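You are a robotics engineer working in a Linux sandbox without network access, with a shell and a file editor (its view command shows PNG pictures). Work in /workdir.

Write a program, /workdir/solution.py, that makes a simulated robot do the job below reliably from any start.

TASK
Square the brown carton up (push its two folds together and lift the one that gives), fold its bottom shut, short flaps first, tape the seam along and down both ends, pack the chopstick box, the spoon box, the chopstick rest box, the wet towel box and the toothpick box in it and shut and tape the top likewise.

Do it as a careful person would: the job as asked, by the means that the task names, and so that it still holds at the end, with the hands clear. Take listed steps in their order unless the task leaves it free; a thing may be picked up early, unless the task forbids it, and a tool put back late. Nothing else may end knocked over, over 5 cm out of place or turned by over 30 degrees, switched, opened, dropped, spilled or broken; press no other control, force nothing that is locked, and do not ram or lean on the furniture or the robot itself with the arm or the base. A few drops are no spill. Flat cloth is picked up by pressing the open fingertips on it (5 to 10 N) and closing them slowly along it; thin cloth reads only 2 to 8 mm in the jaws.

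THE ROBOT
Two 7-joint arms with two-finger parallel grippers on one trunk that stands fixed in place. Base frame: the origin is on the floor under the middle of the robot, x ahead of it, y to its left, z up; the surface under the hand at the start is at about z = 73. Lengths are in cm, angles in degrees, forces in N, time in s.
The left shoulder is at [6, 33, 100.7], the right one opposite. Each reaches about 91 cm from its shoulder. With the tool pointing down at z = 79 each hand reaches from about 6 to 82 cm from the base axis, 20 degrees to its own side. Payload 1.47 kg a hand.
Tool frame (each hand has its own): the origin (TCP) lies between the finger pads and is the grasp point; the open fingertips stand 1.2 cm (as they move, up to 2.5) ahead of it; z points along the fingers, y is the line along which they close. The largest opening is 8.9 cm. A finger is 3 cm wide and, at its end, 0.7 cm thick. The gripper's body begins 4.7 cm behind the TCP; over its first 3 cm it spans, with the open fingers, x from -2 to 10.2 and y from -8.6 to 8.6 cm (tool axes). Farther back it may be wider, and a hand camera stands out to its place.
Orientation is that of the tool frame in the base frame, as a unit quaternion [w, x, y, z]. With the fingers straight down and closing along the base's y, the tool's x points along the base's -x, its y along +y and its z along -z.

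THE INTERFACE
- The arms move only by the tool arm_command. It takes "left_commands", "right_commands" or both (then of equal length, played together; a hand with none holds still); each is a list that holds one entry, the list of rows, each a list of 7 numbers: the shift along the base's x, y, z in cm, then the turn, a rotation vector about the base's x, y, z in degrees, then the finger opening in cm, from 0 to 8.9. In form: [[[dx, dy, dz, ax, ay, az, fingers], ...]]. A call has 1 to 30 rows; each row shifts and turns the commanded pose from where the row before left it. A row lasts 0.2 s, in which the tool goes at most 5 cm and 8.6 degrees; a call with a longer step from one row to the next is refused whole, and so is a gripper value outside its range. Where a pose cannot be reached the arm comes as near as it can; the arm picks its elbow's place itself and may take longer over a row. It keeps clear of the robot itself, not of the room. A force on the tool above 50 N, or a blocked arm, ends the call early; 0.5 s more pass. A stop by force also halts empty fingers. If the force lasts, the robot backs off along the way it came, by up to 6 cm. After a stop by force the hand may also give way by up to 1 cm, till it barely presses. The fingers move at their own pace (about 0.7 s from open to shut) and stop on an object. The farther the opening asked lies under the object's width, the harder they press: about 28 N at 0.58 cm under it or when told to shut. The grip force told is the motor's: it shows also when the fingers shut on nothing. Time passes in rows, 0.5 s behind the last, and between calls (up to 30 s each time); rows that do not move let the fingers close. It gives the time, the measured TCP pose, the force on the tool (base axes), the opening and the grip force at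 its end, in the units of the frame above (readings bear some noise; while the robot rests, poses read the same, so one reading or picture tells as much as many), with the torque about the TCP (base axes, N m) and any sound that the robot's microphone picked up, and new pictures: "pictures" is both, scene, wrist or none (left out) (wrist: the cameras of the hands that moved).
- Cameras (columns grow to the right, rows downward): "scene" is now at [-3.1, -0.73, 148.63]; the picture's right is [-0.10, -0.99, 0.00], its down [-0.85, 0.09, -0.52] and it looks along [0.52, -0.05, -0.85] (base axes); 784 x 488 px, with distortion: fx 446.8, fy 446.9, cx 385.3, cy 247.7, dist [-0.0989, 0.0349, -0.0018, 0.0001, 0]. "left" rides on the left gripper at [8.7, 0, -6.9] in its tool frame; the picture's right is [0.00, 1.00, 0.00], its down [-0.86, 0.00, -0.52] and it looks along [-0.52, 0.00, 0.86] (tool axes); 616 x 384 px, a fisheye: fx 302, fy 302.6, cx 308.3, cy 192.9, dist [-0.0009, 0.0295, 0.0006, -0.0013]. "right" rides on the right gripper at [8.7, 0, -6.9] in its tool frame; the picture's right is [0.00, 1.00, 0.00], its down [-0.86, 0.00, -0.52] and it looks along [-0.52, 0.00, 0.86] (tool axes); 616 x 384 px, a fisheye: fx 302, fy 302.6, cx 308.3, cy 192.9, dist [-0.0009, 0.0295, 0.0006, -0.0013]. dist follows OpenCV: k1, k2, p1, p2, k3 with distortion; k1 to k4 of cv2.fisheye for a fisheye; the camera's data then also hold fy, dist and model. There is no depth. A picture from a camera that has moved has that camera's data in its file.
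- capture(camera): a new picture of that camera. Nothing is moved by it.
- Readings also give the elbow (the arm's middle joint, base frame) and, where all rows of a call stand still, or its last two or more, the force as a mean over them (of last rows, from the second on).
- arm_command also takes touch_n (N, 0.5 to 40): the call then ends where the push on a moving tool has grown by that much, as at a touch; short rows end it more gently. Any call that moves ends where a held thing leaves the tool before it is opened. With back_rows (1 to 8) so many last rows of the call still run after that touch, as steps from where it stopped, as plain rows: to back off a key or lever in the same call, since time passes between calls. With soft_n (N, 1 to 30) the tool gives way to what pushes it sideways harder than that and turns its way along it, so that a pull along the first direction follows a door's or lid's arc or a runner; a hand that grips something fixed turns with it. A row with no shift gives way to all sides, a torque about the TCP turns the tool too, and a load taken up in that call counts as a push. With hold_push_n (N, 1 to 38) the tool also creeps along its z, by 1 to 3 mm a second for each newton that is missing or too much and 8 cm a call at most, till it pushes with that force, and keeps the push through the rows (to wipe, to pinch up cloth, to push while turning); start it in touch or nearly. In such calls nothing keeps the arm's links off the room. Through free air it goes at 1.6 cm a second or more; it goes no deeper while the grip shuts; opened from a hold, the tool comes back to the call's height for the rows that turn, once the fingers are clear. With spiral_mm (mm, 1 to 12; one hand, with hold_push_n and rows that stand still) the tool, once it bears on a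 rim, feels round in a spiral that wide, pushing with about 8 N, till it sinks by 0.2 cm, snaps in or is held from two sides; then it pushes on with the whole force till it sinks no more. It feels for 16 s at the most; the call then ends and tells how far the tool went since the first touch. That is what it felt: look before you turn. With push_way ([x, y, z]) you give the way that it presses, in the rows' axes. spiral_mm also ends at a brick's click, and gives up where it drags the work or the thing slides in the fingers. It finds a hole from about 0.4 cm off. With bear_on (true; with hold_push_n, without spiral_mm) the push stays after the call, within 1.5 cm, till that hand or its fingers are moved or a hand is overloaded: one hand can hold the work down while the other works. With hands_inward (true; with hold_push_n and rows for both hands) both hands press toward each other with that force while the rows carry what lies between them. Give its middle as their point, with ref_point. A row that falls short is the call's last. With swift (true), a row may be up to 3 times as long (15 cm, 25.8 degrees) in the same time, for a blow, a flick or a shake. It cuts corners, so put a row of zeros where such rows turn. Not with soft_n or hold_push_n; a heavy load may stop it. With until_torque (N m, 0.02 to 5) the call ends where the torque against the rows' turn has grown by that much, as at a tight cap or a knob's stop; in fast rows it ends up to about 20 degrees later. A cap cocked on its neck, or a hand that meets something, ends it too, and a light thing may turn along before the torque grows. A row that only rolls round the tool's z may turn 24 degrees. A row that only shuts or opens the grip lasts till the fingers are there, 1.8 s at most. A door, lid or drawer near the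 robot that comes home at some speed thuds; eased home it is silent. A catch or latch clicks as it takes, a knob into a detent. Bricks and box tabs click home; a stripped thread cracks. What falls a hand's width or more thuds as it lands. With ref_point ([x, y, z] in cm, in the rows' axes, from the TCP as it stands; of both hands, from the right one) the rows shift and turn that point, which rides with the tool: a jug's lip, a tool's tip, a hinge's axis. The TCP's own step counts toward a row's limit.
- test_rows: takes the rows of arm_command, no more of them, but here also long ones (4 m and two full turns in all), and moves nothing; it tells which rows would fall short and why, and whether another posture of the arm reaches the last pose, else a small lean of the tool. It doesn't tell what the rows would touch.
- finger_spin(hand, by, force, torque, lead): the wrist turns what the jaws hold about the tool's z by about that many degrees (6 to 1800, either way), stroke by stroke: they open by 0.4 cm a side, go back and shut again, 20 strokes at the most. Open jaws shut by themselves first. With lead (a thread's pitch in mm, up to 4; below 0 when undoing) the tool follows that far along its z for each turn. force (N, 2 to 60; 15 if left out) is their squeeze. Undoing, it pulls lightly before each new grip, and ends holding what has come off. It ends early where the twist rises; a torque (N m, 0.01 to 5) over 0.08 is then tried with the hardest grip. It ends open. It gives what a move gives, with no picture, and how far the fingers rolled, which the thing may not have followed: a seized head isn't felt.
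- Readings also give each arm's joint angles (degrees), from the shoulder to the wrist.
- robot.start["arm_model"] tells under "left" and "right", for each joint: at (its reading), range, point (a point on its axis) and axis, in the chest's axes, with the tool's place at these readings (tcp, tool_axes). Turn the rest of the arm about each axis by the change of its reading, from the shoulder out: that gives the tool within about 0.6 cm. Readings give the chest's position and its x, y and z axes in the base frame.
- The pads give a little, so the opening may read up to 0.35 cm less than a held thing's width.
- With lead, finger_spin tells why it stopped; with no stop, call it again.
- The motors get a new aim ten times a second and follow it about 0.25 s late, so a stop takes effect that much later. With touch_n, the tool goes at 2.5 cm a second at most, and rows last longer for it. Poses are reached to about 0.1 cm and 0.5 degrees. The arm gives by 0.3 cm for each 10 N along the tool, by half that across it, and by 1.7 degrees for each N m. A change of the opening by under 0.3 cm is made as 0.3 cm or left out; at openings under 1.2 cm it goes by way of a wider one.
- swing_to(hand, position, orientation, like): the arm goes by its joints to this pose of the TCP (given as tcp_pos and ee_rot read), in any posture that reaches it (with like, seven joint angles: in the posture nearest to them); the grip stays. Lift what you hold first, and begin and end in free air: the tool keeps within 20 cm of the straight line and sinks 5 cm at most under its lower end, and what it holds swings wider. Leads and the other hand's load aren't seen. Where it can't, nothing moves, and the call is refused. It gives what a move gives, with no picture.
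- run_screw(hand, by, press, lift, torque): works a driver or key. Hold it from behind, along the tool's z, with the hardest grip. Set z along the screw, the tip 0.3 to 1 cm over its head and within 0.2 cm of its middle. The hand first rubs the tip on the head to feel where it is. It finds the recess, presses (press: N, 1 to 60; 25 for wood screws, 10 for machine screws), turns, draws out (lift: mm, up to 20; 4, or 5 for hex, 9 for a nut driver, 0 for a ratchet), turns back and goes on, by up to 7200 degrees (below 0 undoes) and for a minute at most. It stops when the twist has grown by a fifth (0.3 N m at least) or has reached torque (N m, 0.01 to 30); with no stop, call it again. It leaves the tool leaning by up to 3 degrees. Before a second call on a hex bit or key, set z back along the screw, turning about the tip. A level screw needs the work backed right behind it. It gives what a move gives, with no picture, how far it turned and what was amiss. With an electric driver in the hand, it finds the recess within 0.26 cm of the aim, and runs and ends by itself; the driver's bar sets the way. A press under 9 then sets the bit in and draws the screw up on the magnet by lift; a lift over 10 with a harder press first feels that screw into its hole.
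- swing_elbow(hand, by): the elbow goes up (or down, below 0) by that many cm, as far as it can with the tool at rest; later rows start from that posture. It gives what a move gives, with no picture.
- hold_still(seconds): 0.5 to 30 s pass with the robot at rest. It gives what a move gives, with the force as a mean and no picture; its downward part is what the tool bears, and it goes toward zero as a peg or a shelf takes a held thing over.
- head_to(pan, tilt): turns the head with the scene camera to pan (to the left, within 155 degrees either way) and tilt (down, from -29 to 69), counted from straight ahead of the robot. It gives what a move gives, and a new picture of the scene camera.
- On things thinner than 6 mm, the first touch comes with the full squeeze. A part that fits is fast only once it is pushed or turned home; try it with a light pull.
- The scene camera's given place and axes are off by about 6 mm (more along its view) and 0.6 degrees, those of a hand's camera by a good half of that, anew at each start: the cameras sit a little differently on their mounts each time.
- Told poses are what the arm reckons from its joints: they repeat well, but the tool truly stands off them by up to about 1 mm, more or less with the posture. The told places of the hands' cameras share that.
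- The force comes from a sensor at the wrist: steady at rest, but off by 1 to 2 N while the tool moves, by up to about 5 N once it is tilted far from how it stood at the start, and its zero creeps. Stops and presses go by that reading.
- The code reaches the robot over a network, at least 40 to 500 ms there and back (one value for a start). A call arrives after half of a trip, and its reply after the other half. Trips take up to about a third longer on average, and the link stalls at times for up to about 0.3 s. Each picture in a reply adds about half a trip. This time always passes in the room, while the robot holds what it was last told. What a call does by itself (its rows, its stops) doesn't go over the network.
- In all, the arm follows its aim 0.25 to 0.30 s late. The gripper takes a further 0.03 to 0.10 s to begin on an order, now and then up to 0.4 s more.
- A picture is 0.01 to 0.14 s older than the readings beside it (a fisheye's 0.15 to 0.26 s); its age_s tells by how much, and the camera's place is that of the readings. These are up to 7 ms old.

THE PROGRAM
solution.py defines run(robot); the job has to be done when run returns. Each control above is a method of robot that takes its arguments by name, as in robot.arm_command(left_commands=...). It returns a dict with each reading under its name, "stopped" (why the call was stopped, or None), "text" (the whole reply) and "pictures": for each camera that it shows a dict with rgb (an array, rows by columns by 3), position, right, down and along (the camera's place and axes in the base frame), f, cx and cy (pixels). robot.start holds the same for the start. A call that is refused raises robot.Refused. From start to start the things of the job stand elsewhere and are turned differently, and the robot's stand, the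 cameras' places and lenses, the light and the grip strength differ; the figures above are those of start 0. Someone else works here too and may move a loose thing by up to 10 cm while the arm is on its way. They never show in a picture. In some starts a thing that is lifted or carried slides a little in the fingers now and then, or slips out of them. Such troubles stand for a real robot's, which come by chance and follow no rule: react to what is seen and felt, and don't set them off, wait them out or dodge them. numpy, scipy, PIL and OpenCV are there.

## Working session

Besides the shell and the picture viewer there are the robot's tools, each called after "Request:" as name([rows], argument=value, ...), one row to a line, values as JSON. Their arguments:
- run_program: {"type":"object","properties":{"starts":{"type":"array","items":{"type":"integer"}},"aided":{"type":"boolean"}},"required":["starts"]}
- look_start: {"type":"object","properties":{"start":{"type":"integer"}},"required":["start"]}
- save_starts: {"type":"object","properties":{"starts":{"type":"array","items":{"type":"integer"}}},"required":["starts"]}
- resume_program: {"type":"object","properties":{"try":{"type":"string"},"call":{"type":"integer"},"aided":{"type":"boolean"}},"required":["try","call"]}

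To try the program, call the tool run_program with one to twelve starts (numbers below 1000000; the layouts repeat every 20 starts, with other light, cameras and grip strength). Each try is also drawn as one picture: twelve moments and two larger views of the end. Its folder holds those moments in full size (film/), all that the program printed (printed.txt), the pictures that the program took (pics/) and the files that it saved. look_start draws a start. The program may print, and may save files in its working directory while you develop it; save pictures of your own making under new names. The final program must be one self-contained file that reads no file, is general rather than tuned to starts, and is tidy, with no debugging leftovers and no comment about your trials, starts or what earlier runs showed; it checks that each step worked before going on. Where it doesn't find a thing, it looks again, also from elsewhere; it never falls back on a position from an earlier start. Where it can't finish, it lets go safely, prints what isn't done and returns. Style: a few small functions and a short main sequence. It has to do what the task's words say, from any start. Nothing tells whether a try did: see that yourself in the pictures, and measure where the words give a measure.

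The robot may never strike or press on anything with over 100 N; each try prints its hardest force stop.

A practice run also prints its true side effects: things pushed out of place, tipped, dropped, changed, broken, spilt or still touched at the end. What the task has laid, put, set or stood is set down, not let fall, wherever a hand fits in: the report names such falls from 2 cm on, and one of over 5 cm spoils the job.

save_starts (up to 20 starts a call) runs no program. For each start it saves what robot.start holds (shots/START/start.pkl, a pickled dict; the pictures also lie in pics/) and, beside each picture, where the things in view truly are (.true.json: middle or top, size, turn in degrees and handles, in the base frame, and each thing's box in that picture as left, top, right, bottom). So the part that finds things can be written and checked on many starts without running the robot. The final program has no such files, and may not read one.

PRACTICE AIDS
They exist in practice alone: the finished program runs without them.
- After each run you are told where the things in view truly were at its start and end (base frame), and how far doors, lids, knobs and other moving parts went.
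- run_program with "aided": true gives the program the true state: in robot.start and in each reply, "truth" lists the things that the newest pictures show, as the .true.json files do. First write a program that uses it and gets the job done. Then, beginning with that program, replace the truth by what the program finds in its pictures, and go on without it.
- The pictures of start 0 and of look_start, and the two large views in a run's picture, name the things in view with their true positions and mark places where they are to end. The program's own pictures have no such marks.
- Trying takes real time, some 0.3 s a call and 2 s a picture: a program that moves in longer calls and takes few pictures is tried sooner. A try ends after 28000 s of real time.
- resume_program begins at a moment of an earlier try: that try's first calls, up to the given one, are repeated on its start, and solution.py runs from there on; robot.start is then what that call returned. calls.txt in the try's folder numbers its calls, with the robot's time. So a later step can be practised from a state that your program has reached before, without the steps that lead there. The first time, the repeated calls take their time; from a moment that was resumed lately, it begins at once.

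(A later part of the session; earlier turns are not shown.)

```bash
cd /workdir && wc -l dev/*.py solution.py && cat dev/mk.sh && cat dev/base.py
```

```text
   256 dev/base.py
   174 dev/base_old.py
    39 dev/cam.py
    18 dev/caps.py
    66 dev/dbg.py
    76 dev/dry.py
    16 dev/dry2.py
    23 dev/dry3.py
    29 dev/e1.py
    14 dev/e2.py
    25 dev/e3.py
    24 dev/ev.py
   110 dev/find.py
    37 dev/flip.py
    55 dev/fold.py
   113 dev/gun.py
    31 dev/k1.py
    42 dev/kin.py
    23 dev/lk.py
    60 dev/m.py
    13 dev/mont.py
    85 dev/pack.py
    30 dev/s1.py
    51 dev/s2.py
   183 dev/see.py
    83 dev/see_old.py
    20 dev/show.py
    69 dev/square.py
    28 dev/t1.py
    17 dev/t2.py
   116 dev/tape.py
     8 dev/truth.py
    28 dev/vt.py
    44 dev/x_drop.py
    19 dev/x_sag.py
  1151 solution.py
  3176 total
cd /workdir/dev; cat base.py see.py dbg.py find.py square.py flip.py fold.py gun.py tape.py pack.py m.py $1 > ${OUT:-../solution.py}; echo "run = quiet(run)" >> ${OUT:-../solution.py}
import re
from collections import namedtuple
from contextlib import suppress
from functools import lru_cache

import cv2
import numpy as np
from scipy.spatial.transform import Rotation

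X, Y, Z = np.eye(3)
HANDS = ('left', 'right')
SIDE = {'left': 1, 'right': -1}
BOARD = 73.8
SHOULDER = {hand: np.array([6, 33 * side, 100.7]) for hand, side in SIDE.items()}


class Trouble(Exception):
    """A step did not work."""


class OutOfReach(Trouble):
    """An arm cannot take a pose."""


def vec(*a):
    return np.array(a, float)


def unit(v):
    return np.asarray(v, float) / np.linalg.norm(v)


def sin(a):
    return np.sin(np.radians(a))


def cos(a):
    return np.cos(np.radians(a))


def rot(axis, angle):
    return Rotation.from_rotvec(angle * unit(axis), degrees=True).as_matrix()


def frame(along, camera):
    """Tool axes with the fingers along one direction and the hand camera toward another."""
    z = unit(along)
    x = unit(camera - z * (camera @ z))
    return np.column_stack([x, np.cross(z, x), z])


def reach(opening):
    """How far the fingertips stand ahead of the TCP."""
    return np.sqrt(30.25 - (opening / 2 - .81) ** 2) - 2.97


def tips(point, axes, opening, x=0, y=0):
    """Waypoint that brings the spot (x, y) of the fingertips' plane to a point."""
    return point - axes @ vec(x, y, reach(opening)), axes, opening


def shifted(waypoint, shift):
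    return (waypoint[0] + shift, *waypoint[1:])


def leg(start, end):
    """Shift and rotation vector from one waypoint to another."""
    return end[0] - start[0], Rotation.from_matrix(end[1] @ start[1].T).as_rotvec(degrees=True)


def require(condition, trouble):
    if not condition:
        raise Trouble(trouble)


class Arm:
    """Kinematics of one arm, for choosing postures."""

    def __init__(self, start, hand):
        model, chest = start['arm_model'][hand], vec(*start['chest position'])
        self.at, self.range = np.array(model['at']), np.array(model['range'])
        self.points, self.axes = model['point'] + chest, [unit(a) for a in model['axis']]
        self.tcp, self.tool = model['tcp'] + chest, np.transpose(model['tool_axes'])

    def forward(self, q):
        turn, shift, points, axes = np.tile(np.eye(3), (len(q), 1, 1)), np.zeros((len(q), 3)), [], []
        for point, axis, angle in zip(self.points, self.axes, (q - self.at).T):
            points.append(turn @ point + shift)
            axes.append(turn @ axis)
            k, a = np.cross(np.eye(3), axis), angle[:, None, None]
            turn = turn @ (np.eye(3) + sin(a) * k + (1 - cos(a)) * (k @ k))
            shift = points[-1] - turn @ point
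        return turn @ self.tcp + shift, turn @ self.tool, np.stack(points, 1), np.stack(axes, 1)

    def inverse(self, waypoint, q, rounds):
        low, high = self.range[:, 0] + 2, self.range[:, 1] - 2
        for _ in range(rounds):
            tcp, tool, points, axes = self.forward(q)
            miss = np.c_[waypoint[0] - tcp, 20 * Rotation.from_matrix(waypoint[1] @ tool.transpose(0, 2, 1)).as_rotvec()]
            jac = np.concatenate([np.cross(axes, tcp[:, None] - points), 20 * axes], 2)
            free = jac * np.clip(np.minimum(q - low, high - q) / 20, .05, 1)[..., None]
            step = np.degrees(free @ np.linalg.solve(jac.transpose(0, 2, 1) @ free + .5 * np.eye(6), miss[..., None]))[..., 0]
            q = np.clip(q + step * np.minimum(1, 20 / (np.abs(step).max(1, keepdims=True) + 1e-9)), low, high)
        return q, np.linalg.norm(miss, axis=1) < .2

    def plan(self, path, now, swivel):
        """Cost and first joint angles of the most comfortable way through the waypoints; the third joint should stay within swivel."""
        q = vec(0, 10, 0, 110, 0, 20, 0) + np.random.default_rng(0).uniform(-1, 1, (90, 7)) * [70, 40, 50, 40, 170, 90, 170]
        ways = np.zeros((len(q), 0, 7))
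        for i, waypoint in enumerate(path):
            q, ok = self.inverse(waypoint, q, 15 if i else 40)
            if not ok.any():
                return np.inf, None
            q, ways = q[ok], np.concatenate([ways, q[:, None]], 1)[ok]
        height = self.forward(ways.reshape(-1, 7))[2][..., 2].reshape(ways.shape).min(1)
        margin = np.minimum(ways - self.range[:, 0], self.range[:, 1] - ways).min((1, 2))
        cost = (25 - np.minimum(margin, 25) + np.abs(ways).max(1) @ [.03, 0, .03, 0, .04, 0, 0]
                + .1 * np.abs(np.diff(ways, axis=1)).max((1, 2), initial=0) + .005 * np.abs(ways[:, 0] - now).sum(1)
                + np.maximum(0, 108 - height[:, 3]) + 2 * np.maximum(0, 90 - height[:, 5])
                + 3 * np.maximum(0, np.abs(ways[..., 2]).max(1) - swivel))
        return cost.min(), ways[cost.argmin(), 0]


class Body:
    """The robot, moved through waypoints (TCP position, tool axes, opening)."""

    def __init__(self, robot):
        self.robot, self.state, self.heard, self.seen, self.failures = robot, dict(robot.start), '', {}, 0
        self.arms = {h: Arm(robot.start, h) for h in HANDS}
        self.mount = {h: np.zeros(3) for h in HANDS}
        self.aim = {h: (*self.pose(h), min(self.state[h + '_width'], 8.9)) for h in HANDS}

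    def call(self, control, **arguments):
        try:
            reply = control(**arguments)
        except self.robot.Refused as refusal:
            raise Trouble(refusal) from refusal
        self.state.update(reply)
        self.heard += str(reply.get('heard') or '')
        return reply

    def pose(self, hand):
        return vec(*self.state[hand + '_tcp_pos']), Rotation.from_quat(np.roll(self.state[hand + '_ee_rot'], -1)).as_matrix()

    def force(self, hand):
        return vec(*self.state[hand + '_contact_force'])

    def look(self, camera):
        if camera in HANDS:
            self.wait(.5)
        picture = self.call(self.robot.capture, camera=camera)['pictures'][camera]
        error = self.pose(camera)[1] @ self.mount[camera] if camera in HANDS else 0
        self.seen[camera] = {**picture, 'position': vec(*picture['position']) + error, 'rgb': balanced(picture)}
        return self.seen[camera]

    def wait(self, seconds):
        self.call(self.robot.hold_still, seconds=seconds)

    def grip(self, hand, opening):
        """Move the fingers alone; tell how wide they stand."""
        self.go(hand, *[(*self.aim[hand][:2], opening)] * 3)
        return self.state[hand + '_width']

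    def hover(self, hand, waypoint):
        """A pose like the waypoint's, high up on the hand's own side."""
        _, axes, opening = waypoint
        return vec(30, 27 * SIDE[hand], 123) + axes[:, 2] * [14, 10, 4], axes, opening

    def retire(self, *hands):
        """Lift hands straight up and draw them to their own side, as far as their joints allow."""
        with suppress(OutOfReach):
            self.move({h: [shifted(self.aim[h], Z * np.clip(108 - self.aim[h][0][2], 0, 30)), self.hover(h, self.aim[h])] for h in hands})

    def holds(self, hand):
        return self.state[hand + '_width'] > self.aim[hand][2] + 1

    def let_go(self):
        """Set down whatever the hands hold, right where they are, and retire them."""
        for hand in filter(self.holds, HANDS):
            with suppress(Trouble):
                self.nudge(hand, Z * (BOARD - self.aim[hand][0][2]), step=.5, touch_n=5)
            self.grip(hand, self.state[hand + '_width'] + 1.5)
        self.retire(*HANDS)

    def plan(self, hand, path, swivel=180):
        return self.arms[hand].plan([self.hover(hand, path[0])] + path, self.state[hand + '_joint angles'], swivel)

    def prepare(self, hand, path, swivel=180):
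        """From a retired pose, swing the arm into a posture that suits all of the waypoints."""
        cost, joints = self.plan(hand, path, swivel)
        dbg(self, 'swing', hand, round(cost, 1), None if joints is None else joints.round())
        if joints is None:
            raise OutOfReach(f'the {hand} hand cannot reach its work')
        places, axes = self.arms[hand].forward(np.linspace(self.state[hand + '_joint angles'], joints, 9)[1:])[:2]
        try:
            self.call(self.robot.swing_to, hand=hand, position=places[-1].tolist(), like=joints.tolist(),
                      orientation=np.roll(Rotation.from_matrix(axes[-1]).as_quat(), 1).tolist())
            self.aim[hand] = (*self.pose(hand), self.aim[hand][2])
        except Trouble:
            dbg(self, 'REFUSED')
            self.go(hand, *[(place, turn, self.aim[hand][2]) for place, turn in zip(places, axes)])

    def move(self, ways, step=4.5, turn=8, holding=False, **options):
        """Lead the hands through their waypoints in step with each other; tell whether a touch ended it."""
        poses, last = [], self.aim
        for stage in zip(*ways.values()):
            legs = {h: leg(last[h], w) for h, w in zip(ways, stage)}
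            n = int(np.ceil(max(.1, *(max(np.linalg.norm(d) / step, np.linalg.norm(r) / turn) for d, r in legs.values()))))
            poses += [{h: (last[h][0] + d * k / n, Rotation.from_rotvec(r * k / n, degrees=True).as_matrix() @ last[h][1], w[2])
                       for (h, (d, r)), w in zip(legs.items(), stage)} for k in range(1, n + 1)]
            last = poses[-1]
        while poses:
            batch, poses = poses[:30], poses[30:]
            rows = {h + '_commands': [[np.r_[(*leg(a[h], b[h]), b[h][2])].tolist() for a, b in zip([self.aim] + batch, batch)]] for h in ways}
            stopped = self.call(self.robot.arm_command, **rows, **options)['stopped']
            if not stopped:
                self.aim.update(batch[-1])
                self.check_arrival(ways)
                continue
            row = min(int((re.findall(r'row (\d+)', stopped) or [len(batch)])[0]), len(batch)) - 1
            self.aim.update({h: (*self.pose(h), batch[row][h][2]) for h in ways})
            if 'as much as was asked' in stopped:
                return True
            dbg(self, 'STOP', stopped[:90])
            if 'left the tool' not in stopped or holding:
                raise Trouble(stopped)
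            return self.move({h: [p[h] for p in batch[row:] + poses] for h in ways}, step + .01, turn + .01, **options)
        return False

    def check_arrival(self, hands):
        for hand in hands:
            shift, turn = map(np.linalg.norm, leg(self.pose(hand), self.aim[hand]))
            if max(shift, turn / 4) > 2.2 + .15 * np.linalg.norm(self.force(hand)):
                dbg(self, 'SHORT', self.aim[hand][0], shift, turn, self.state[hand + '_joint angles'], self.state['text'][:400])
                self.aim[hand] = (*self.pose(hand), self.aim[hand][2])
                raise OutOfReach(f'the {hand} hand fell short of its aim')

    def go(self, hand, *way, **options):
        return self.move({hand: way}, **options)

    def nudge(self, hand, shift, **options):
        return self.go(hand, shifted(self.aim[hand], shift), **options)

    def press(self, hand, way, force, stiffness=25, most=2, rest=0):
        """Creep along a direction until the hand pushes that hard; tell how far it went."""
        gone = 0
        for _ in range(10):
            missing = force + (self.force(hand) - rest) @ way
            step = min(missing / stiffness, most - gone)
            if abs(missing) < .1 * force + .3 or abs(step) < .01:
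                break
            gone += step
            self.nudge(hand, way * step, step=.3)
        dbg(self, 'press', hand, force, force - missing, gone)
        require(missing < .45 * force, f'the {hand} hand feels nothing to press on')
        return gone
```

```bash
cd /workdir && cat dev/see.py dev/dbg.py dev/find.py
```

```text
Thing = namedtuple('Thing', 'name colour parts')
Pose = namedtuple('Pose', 'place yaw thing', defaults=[None])
# Middle and half range of the hue, and the least saturation.
COLOURS = {'teal': (181, 24, .2), 'brown': (36, 19, .19), 'red': (0, 16, .3), 'orange': (14, 29, .5), 'amber': (33, 14, .44),
           'yellow': (52, 14, .4), 'green': (122, 36, .15), 'blue': (226, 20, .35)}


def block(x, y, z, foot=(0, 0, 0)):
    return np.array([(a * x / 2, b * y / 2, c) for a in (-1, 1) for b in (-1, 1) for c in (0, z)]) + foot


def ring(radius, angles, *heights):
    """Points round the axis of the tape gun's reel."""
    return np.array([(7.6 + radius * cos(a), 2.6 + radius * sin(a), z) for a in angles for z in heights])


def carton(across, height, along=24.2):
    return Thing('carton', 'brown', [block(across, along, height)])


MAT = Thing('board', 'teal', [block(35, 92, 0)])
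FLAT, TUBE, STANDING = carton(27.2, .9, 41), carton(27.2, 17.6), carton(17.6, 27.2)
HALF_SHUT, LYING, SHUT = carton(17.6, 18.7), carton(18.7, 17.6), carton(17.6, 10.3)
GUN = Thing('tape gun', 'orange', [block(12.8, 2.2, 3.2, (-4.8, 0, 1.4)), ring(5.3, range(0, 360, 15), .5, 5.5)])
BOXES = [Thing('chopstick box', 'red', [block(22.5, 4.2, 3)]), Thing('spoon box', 'blue', [block(14, 5, 3.6)]),
         Thing('chopstick rest box', 'green', [block(11, 4.5, 3)]), Thing('wet towel box', 'white', [block(12.5, 5, 3.6)]),
         Thing('toothpick box', 'yellow', [block(7.5, 4.2, 3.2)])]
# How the gun can lie: its roll, pitch and height, and the colours that some of its points then show from above.
TREAD = [('amber', np.r_[ring(5.3, range(230, 330, 20), -1.6, 1.6), [(19, -3, 0), (17, -2, 0), (15, 0, 0)]])]
ATTITUDES = {'on its back': (0, 0, 3, [('red', ring(2, range(0, 360, 45), 2.5)), ('amber', ring(4.5, range(0, 360, 20), 2.5))]),
             'upside down': (180, 0, 3, [('grey', [(x, y - x / 8, -2.8) for x in (2, 5, 8, 11) for y in (.3, 3)]),
                                         ('amber', ring(4.5, range(30, 160, 12), -2.5))]),
             'on reel and handle': (-90, 17, 5.4, TREAD), 'on reel and nose': (-90, -47, 13, TREAD)}


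def size(thing):
    return np.ptp(thing.parts[0], axis=0)


def corners(pose):
    return pose.place + np.concatenate(pose.thing.parts) @ rot(Z, pose.yaw).T


def pixels(picture, points):
    """Where points of the base frame show in a picture; -1 where they do not."""
    q = (points - picture['position']) @ np.transpose([picture['right'], picture['down'], picture['along']])
    k, ahead = picture.get('dist', np.zeros(5)), q[..., 2:] > .3 * np.linalg.norm(q, axis=-1, keepdims=True)
    spot = q[..., :2] / np.where(ahead, q[..., 2:], 1)
    r = np.linalg.norm(spot, axis=-1, keepdims=True) + 1e-9
    if picture.get('model') == 'fisheye':
        spot *= np.arctan(r) / r * np.polyval([*k[::-1], 1], np.arctan(r) ** 2)
    else:
        spot = spot * np.polyval([k[4], k[1], k[0], 1], r * r) + 2 * spot * (spot @ [[k[3]], [k[2]]]) + r * r * [k[3], k[2]]
    spot = spot * [picture['f'], picture.get('fy', picture['f'])] + [picture['cx'], picture['cy']]
    return np.where(ahead, spot, -1).astype(np.float32)


def blur(image, width):
    return cv2.GaussianBlur(np.float32(image), (0, 0), width)


def tint(picture, colour):
    """How much each pixel looks like a colour, from 0 to 1; plain is neither red nor amber, and grey not teal either."""
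    if colour in ('plain', 'grey'):
        return np.clip(1 - tint(picture, 'red') - tint(picture, 'amber') - (colour == 'grey') * tint(picture, 'teal'), 0, 1)
    hue, saturation, value = cv2.split(cv2.cvtColor(blur(picture['rgb'], .7), cv2.COLOR_RGB2HSV))
    if colour == 'white':
        teal = tint(picture, 'teal') * value
        board = (blur(teal * value, 20) + 255) / (blur(teal, 20) + 1)
        return np.clip((value / board - 1.15) / .35, 0, 1) * np.clip((.38 - saturation) / .1, 0, 1)
    middle, spread, least = COLOURS[colour]
    margins = (spread - abs((hue - middle + 180) % 360 - 180)) / 8, (saturation - least) / .12, (value - 18) / 12
    return np.clip(np.add(margins, .5), 0, 1).prod(0)


def balanced(picture):
    """A picture's pixels without the colour cast that the board shows."""
    board = picture['rgb'][tint(picture, 'teal') > .7]
    cast = np.median(board, 0) / [.58, 1, 1.02] if len(board) > 3000 else np.ones(3)
    return np.float32(picture['rgb'] * (cast[1] / cast))


def plan_view(picture, colour, middle, cell, half):
    """The picture laid out on the level plane through a point: the colour's tint, a shade that is 1 for the colour,
    0 for the board and a half for all else, and which cells are in view."""
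    own = tint(picture, colour)
    layers = np.dstack([own, own if colour == 'teal' else (own + 1 - tint(picture, 'teal')) / 2, np.ones_like(own)])
    columns, rows = [np.arange(-n, n + 1) * cell for n in np.broadcast_to(half, 2)]
    spots = pixels(picture, middle + rows[:, None, None] * Y + columns[:, None] * X)
    own, shade, seen = cv2.split(cv2.remap(np.float32(layers), spots, None, cv2.INTER_LINEAR))
    return own, shade, cv2.erode(seen, np.ones((5, 5)))


def silhouette(picture, pose, middle, cell, half):
    """The cells of a plan view that a thing covers."""
    mask, eye = np.zeros((2 * half + 1,) * 2, np.uint8), picture['position'] - middle
    for part in pose.thing.parts:
        rays = pose.place + part @ rot(Z, pose.yaw).T - picture['position']
        outline = cv2.convexHull(np.float32((eye - rays * eye[2] / rays[:, 2:])[:, :2] / cell + half))
        cv2.fillConvexPoly(mask, np.int32(outline * 16), 1, cv2.LINE_8, 4)
    return np.float32(mask)


def bounds(pose):
    """The point above a thing's place at the height of its top, and a radius that holds its silhouette."""
    points = np.concatenate(pose.thing.parts)
    return pose.place + Z * points[:, 2].max(), 1.3 * np.linalg.norm(points, axis=1).max()


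def match(picture, guess, span=(14, 14), turns=range(-30, 31, 5), cell=.5):
    """The pose within a span and some turns of a guess at which a thing's silhouette stands out best, and its score."""
    middle, radius = bounds(guess)
    half, steps, scores = round(radius / cell) + 9, np.int32(np.divide(span, cell)), []
    own, shade, seen = plan_view(picture, guess.thing.colour, middle, cell, half + steps)
    for turn in turns:
        mask = silhouette(picture, guess._replace(yaw=guess.yaw + turn), middle, cell, half)
        edge = mask - blur(mask, 3)
        fill = cv2.matchTemplate(own, mask, cv2.TM_CCORR) / mask.sum()
        scores.append(cv2.matchTemplate((shade - .5) * seen, edge, cv2.TM_CCORR) / (edge * mask).sum() * np.clip(.3 + fill, 0, 1))
    best, row, column = np.unravel_index(np.argmax(scores), np.shape(scores))
    return Pose(guess.place + vec(*([column, row] - steps), 0) * cell, guess.yaw + turns[best], guess.thing), np.max(scores)


def fit(picture, pose, cell=.1):
    """Fit a thing's outline, which may swell or shrink, to the edges near it; return the pose and a quality from 0 to 1."""
    for window in (16, 10):
        middle, radius = bounds(pose)
        half, offsets = round(radius / cell) + 20, np.arange(-window, window + 1)
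        own, shade, seen = plan_view(picture, pose.thing.colour, middle, cell, half)
        mask = silhouette(picture, pose, middle, cell, half)
        rim = np.concatenate(cv2.findContours(np.uint8(mask), cv2.RETR_EXTERNAL, cv2.CHAIN_APPROX_NONE)[0])[::3, 0]
        normals = -np.dstack(np.gradient(blur(mask, 4))[::-1])[rim[:, 1], rim[:, 0]]
        normals /= np.linalg.norm(normals, axis=1, keepdims=True) + 1e-9
        rays, arms = np.float32(rim[:, None] + offsets[:, None] * normals[:, None]), (rim - half) * cell
        profiles = cv2.remap(blur(shade, 1.5), rays, None, cv2.INTER_LINEAR)
        drops = (profiles[:, :-4] - profiles[:, 4:]) * cv2.remap(seen, rays, None, cv2.INTER_NEAREST)[:, 4:]
        misses, strength = offsets[2:-2][drops.argmax(1)] * cell, np.clip(drops.max(1) / .3, 0, 1) ** 2
        slopes = np.c_[normals, np.radians(arms[:, 0] * normals[:, 1] - arms[:, 1] * normals[:, 0]), (normals @ rot(Z, pose.yaw)[:2, :2]) ** 2]
        weights = strength
        for tolerance in (1, .7, .5, .3, .2, .2):
            change = np.linalg.solve(slopes.T * weights @ slopes + np.diag([.3, .3, .01, 20, 20]), slopes.T * weights @ misses)
            weights = strength / (1 + ((misses - slopes @ change) / tolerance) ** 4)
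        pose = Pose(pose.place + vec(*change[:2], 0), pose.yaw + change[2], pose.thing)
    return pose, weights.mean() * min(1, .3 + np.average(own, weights=mask))


def showing(picture, colour, pose):
    """The square centimetres of a thing's silhouette in which a colour shows, as a mask."""
    middle, radius = bounds(pose)
    return silhouette(picture, pose, middle, 1, round(radius)) * (plan_view(picture, colour, middle, 1, round(radius))[0] > .7)


def gun_axes(yaw, pitch, roll):
    return rot(Z, yaw) @ rot(Y, -pitch) @ rot(X, roll)


def gun_marks(attitude):
    """Groups of points on and beside the gun in some attitude, each with the colour that it shows."""
    roll, pitch, height, marks = ATTITUDES[attitude]
    marks = [(colour, points @ gun_axes(0, pitch, roll).T + Z * height) for colour, points in [('red', np.outer(range(-10, -1), X)), *marks]]
    handle = marks[0][1]
    return marks + [('plain', np.r_[handle[::2] + 3.3 * Y, handle[::2] - 3.3 * Y, handle[:2] - 4 * X])]


def spot_gun(pictures, middle, span):
    """Score, attitude and pose of the gun that fit some pictures best, on the level within a span of a point."""
    @lru_cache(None)
    def layer(colour, height):
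        views = [plan_view(picture, colour, middle + Z * height, .5, np.add(span, 20) * 2) for picture in pictures]
        return sum(own * seen for own, _, seen in views) / (sum(seen for *_, seen in views) + .1)

    def fill(colour, points):
        return np.mean([layer(colour, z // 2)[40 + y:y - 40, 40 + x:x - 40] for x, y, z in np.int32(np.round(points * 2))], 0)

    def trial(attitude, yaw):
        fills = [.1 + fill(colour, points @ rot(Z, yaw).T) for colour, points in gun_marks(attitude)]
        scores = blur(np.prod(fills, 0) * fills[0], 1)
        row, column = np.unravel_index(scores.argmax(), scores.shape)
        return scores.max(), attitude, Pose(middle + vec(column / 2 - span[0], row / 2 - span[1], 0), yaw, GUN)

    return max((trial(attitude, yaw) for attitude in ATTITUDES for yaw in range(-172, 188, 4)), key=lambda found: found[0])


import pickle
np.set_printoptions(precision=1, suppress=True, linewidth=200)
LOG, SEEN = [], {}
def truths(b): return {t['name']: t for t in b.state.get('truth') or []}
def label(th): return [k for k, v in {**{f'BOXES[{i}]': x for i, x in enumerate(BOXES)}, **globals()}.items() if v is th][0]
def true_pose(b, th):
    T = truths(b); n = {'board': 'teal prep board', 'carton': 'brown carton', 'tape gun': 'red tape gun'}.get(th.name, th.name)
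    if n not in T: return None
    t = T[n]; c = vec(*t['centre'][:2], BOARD); y = t['yaw']
    if th.name == 'tape gun': return Pose(c + rot(Z, y) @ vec(-4.1, -1.7 * cos(t['tilt']), 0), y, th)
    if th.name not in ('board', 'carton'): return Pose(c, y, th)
    y = y % 180 - 90; R = rot(Z, y)
    if th is MAT or th is TUBE: return Pose(c, y, th)
    if th is FLAT: return Pose(c + R @ vec(0, -8.8, 0), y, th)
    if th is LYING: return Pose(c + R @ vec(-4.15, 0, 0), y, th)
    return Pose(c + R @ vec(8.7 if t['centre'][2] > 84 else -8.7, 0, 0), y, th)
def AID(b, pose, tol=2):
    t = true_pose(b, pose.thing)
    if t is None or pose.thing is GUN: return pose
    d = (t.yaw - pose.yaw + 90) % 180 - 90
    if np.linalg.norm(t.place - pose.place) > tol or abs(d) > 5 * tol: print('   AIDED'); return Pose(t.place, pose.yaw + d, pose.thing)
    return pose
def dbg(b, tag, *a):
    l = b.state; head = '%5.0f %s' % (l['t'], tag)
    for n, t in truths(b).items():
        if n.endswith(('box', 'gun', 'carton')):
            if n in SEEN and np.linalg.norm(np.subtract(SEEN[n], t['centre'])) > 1.5 and n != 'brown carton' and t['centre'][2] < 81: print('      moved', n, SEEN[n], t['centre'], t['yaw'], t['tilt'])
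            SEEN[n] = t['centre']
    if a and isinstance(a[0], Pose):
        p, q = a; th = p.thing; t = true_pose(b, th); cam = LASTCAM[0]
        print(head, label(th), p.place[:2], round(p.yaw, 1), 'q', ' '.join('%.2f' % x for x in np.ravel(q)), 'err', None if t is None else np.r_[(p.place - t.place)[:2], (p.yaw - t.yaw + 90) % 180 - 90])
        LOG.append(dict(tag=tag, t=l['t'], thing=label(th), pose=tuple(p)[:2], true=t and tuple(t)[:2], picture={**b.seen[cam], 'rgb': LASTCAM[1]}, truth=truths(b), q=q))
        pickle.dump(LOG[-1], open('look%03d.pkl' % len(LOG), 'wb')); LOG[-1] = None
    elif tag == 'angles':
        if 'truth' not in b.robot.start: return
        b.call(b.robot.capture, camera='scene'); T = truths(b); g = lambda n: T.get('brown carton ' + n, {}).get('now', '-'); c = T.get('brown carton', {})
        print(head, 'W', g('left wall'), g('right wall'), g('back wall'), 'B', *[g(k + ' bottom flap') for k in ('left', 'right', 'front', 'back')], 'T', *[g(k + ' top flap') for k in ('left', 'right', 'front', 'back')], *[c.get(k) for k in ('centre', 'yaw', 'tilt')])
    elif tag == 'gun':
        if 'truth' not in b.robot.start: return
        b.call(b.robot.capture, camera='right'); t = truths(b).get('red tape gun'); p, R = b.pose('right')
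        print(head, t and (vec(*t['centre']) - p) @ R, t and t['tilt'], 'T', l['right_torque'], 'F', l['right_contact_force'])
    elif tag == 'box':
        if 'truth' not in b.robot.start: return
        b.call(b.robot.capture, camera=a[1]); t = truths(b).get(a[0]); c = truths(b).get('brown carton inside', {})
        print(head, a[0], t and (t['centre'], t['yaw'], t['tilt']), 'tcp', b.pose(a[1])[0], 'carton', c.get('centre', c.get('top')), c.get('yaw'))
    elif tag == 'spot':
        t = truths(b).get('red tape gun'); print(head, round(float(a[0]), 2), a[1], a[2].place, a[2].yaw, 'truth', t and (t['centre'], t['yaw'], t['tilt']))
        LOG.append(None); pickle.dump(dict(pictures=a[3], board=tuple(a[4])[:2], found=(a[0], a[1], tuple(a[2])[:2]), truth=t), open('spot%03d.pkl' % len(LOG), 'wb'))
    elif tag == 'press': print(head, a[0], a[1], np.round(a[2:], 1))
    elif tag in ('swing', 'STOP', 'SHORT', 'REFUSED', 'bare', 'area'):
        print(head, *a)
    else:
        print(head, *[round(x, 2) if isinstance(x, float) else x for x in a], *[f"{h[0]}{b.pose(h)[0].round(1)}F{np.round(l[h + '_contact_force']).astype(int)}w{l[h + '_width']:.1f}" for h in HANDS if b.pose(h)[0][2] < 116])
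LASTCAM, _look = [None, None], Body.look
def _noting(b, camera):
    picture = _look(b, camera); LASTCAM[:] = camera, b.state['pictures'][camera]['rgb']; return picture
Body.look = _noting
def quiet(f):
    def g(robot):
        try: f(robot)
        except BaseException:
            import traceback; print(traceback.format_exc()[-900:])
        print(' ' * 2500)
    return g


def viewpoints(hand, pose, camera=X):
    """Waypoints within reach from which a hand's camera looks down on a thing, the steepest view first."""
    points, views = corners(pose), []
    top = (points.max(0) + points.min(0)) * [.5, .5, 0] + Z * points[:, 2].max()
    for slant in (0, -19, 19, 35):
        axes = frame(camera * sin(23 - slant) - Z * cos(23 - slant), camera)
        tcp = top + 32 * (camera * sin(slant) + Z * cos(slant)) - axes @ vec(8.7, 0, -6.9)
        if 26 < np.linalg.norm(tcp - 24.5 * axes[:, 2] - SHOULDER[hand]) < 66:
            views.append((tcp, axes, 8.9))
    require(views, f'the {pose.thing.name} is out of reach')
    return views


def overview(body, hand, pose, number):
    """A picture from one of the viewpoints high above a pose; the hand ends retired."""
    views = viewpoints(hand, pose._replace(place=pose.place + Z * 10))
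    view = views[number % len(views)]
    body.prepare(hand, [view])
    body.go(hand, view)
    picture = body.look(hand)
    body.retire(hand)
    return picture


def find(body, guess, sure=.25, hands=('right',), **search):
    """Search for a thing with the head camera and, unless it shows clearly there, with the hands' cameras too."""
    pictures, poses = [], []
    for camera in ('scene', *hands):
        side = Pose(vec(guess.place[0], 28 * SIDE.get(camera, 0), BOARD), 0, guess.thing)
        pictures.append(overview(body, camera, side, body.failures) if camera in HANDS else body.look(camera))
        poses.append(match(pictures[-1], guess, **search)[0])
        scores = [sum(match(picture, pose, (4, 4), (-6, 0, 6))[1] for picture in pictures) for pose in poses]
        dbg(body, 'find', poses[-1], scores)
        if max(scores) > sure + .1 * body.failures:
            break
    require(max(scores) > .2, f'the {guess.thing.name} is not to be seen')
    return poses[np.argmax(scores)]


def find_gun(body, board, pose):
    """The gun's attitude and pose. Unless it plainly lies on its back on the right, look twice more, also on the carton's top."""
    table, top = (board.place + X * 10, (32, 58)), (on_rim(pose)(0, 0, 0), (16, 20))
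    pictures, lane = [body.look('scene')], Pose(board.place + vec(8, -28, 0), 0, GUN)
    score, attitude, gun = spot_gun(pictures, *table)
    dbg(body, 'spot', score, attitude, gun, pictures, board)
    if score < .6 or attitude != 'on its back' or gun.place[1] > board.place[1] - 20:
        for number in range(2):
            pictures.append(overview(body, 'right', gun if score > .5 else lane, number + body.failures))
            pictures[0] = body.look('scene')
            score, attitude, gun = max((spot_gun(pictures, *level) for level in (table, top)), key=lambda found: found[0])
            dbg(body, 'spot', score, attitude, gun, pictures, board)
    require(score > .3, 'the tape gun is not to be seen')
    return attitude, gun


def survey(body, hand, pose, camera=X):
    """Measure a thing's pose with a hand's camera, changing the view until the outline fits well."""
    for number, least in enumerate((.5, .45, .4, .35, .3)):
        views = viewpoints(hand, pose, camera)
        body.go(hand, views[number % len(views)])
        picture = body.look(hand)
        found, quality = fit(picture, match(picture, pose)[0])
        dbg(body, 'survey', found, quality)
        if quality > least:
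            if np.linalg.norm(found.place - pose.place) < 6:
                return found
            pose = found
    raise Trouble(f'the {pose.thing.name} is not where it was seen')


def moved(body, pose):
    """Whether the board has come to show where the head camera last saw a thing."""
    before = showing(body.seen['scene'], pose.thing.colour, pose)
    bare = np.sum(before * showing(body.look('scene'), 'teal', pose))
    dbg(body, 'bare', pose.thing.name, bare)
    return bare > 3


def approach(body, hand, pose, above, camera=X):
    """Survey a thing and lead the hand to waypoints above it, once more if it has been moved meanwhile."""
    for _ in range(2):
        pose = survey(body, hand, pose, camera)
        body.go(hand, *above(pose))
        if not moved(body, pose):
            break
    return pose


def measure(body, guess):
    """Find the carton and survey it with the right hand, which ends retired."""
    pose = find(body, guess)
    body.prepare('right', viewpoints('right', pose)[:1])
    pose = survey(body, 'right', pose)
    body.retire('right')
    return pose


def calibrate(body, gun):
    """Learn how far the right camera sits off its told place by surveying the gun from two sides; return the gun's pose."""
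    body.prepare('right', [viewpoints('right', gun, camera)[0] for camera in (Y, X, -Y)])
    gun = survey(body, 'right', gun, Y)
    body.go('right', viewpoints('right', gun)[0])
    error = (gun.place - survey(body, 'right', gun, -Y).place) / 2
    if np.linalg.norm(error) < 1:
        body.mount['right'] = error @ body.pose('right')[1]
    dbg(body, 'mount', body.mount['right'] * 10)
    body.go('right', viewpoints('right', gun)[0])
    return gun._replace(place=gun.place - error)
```

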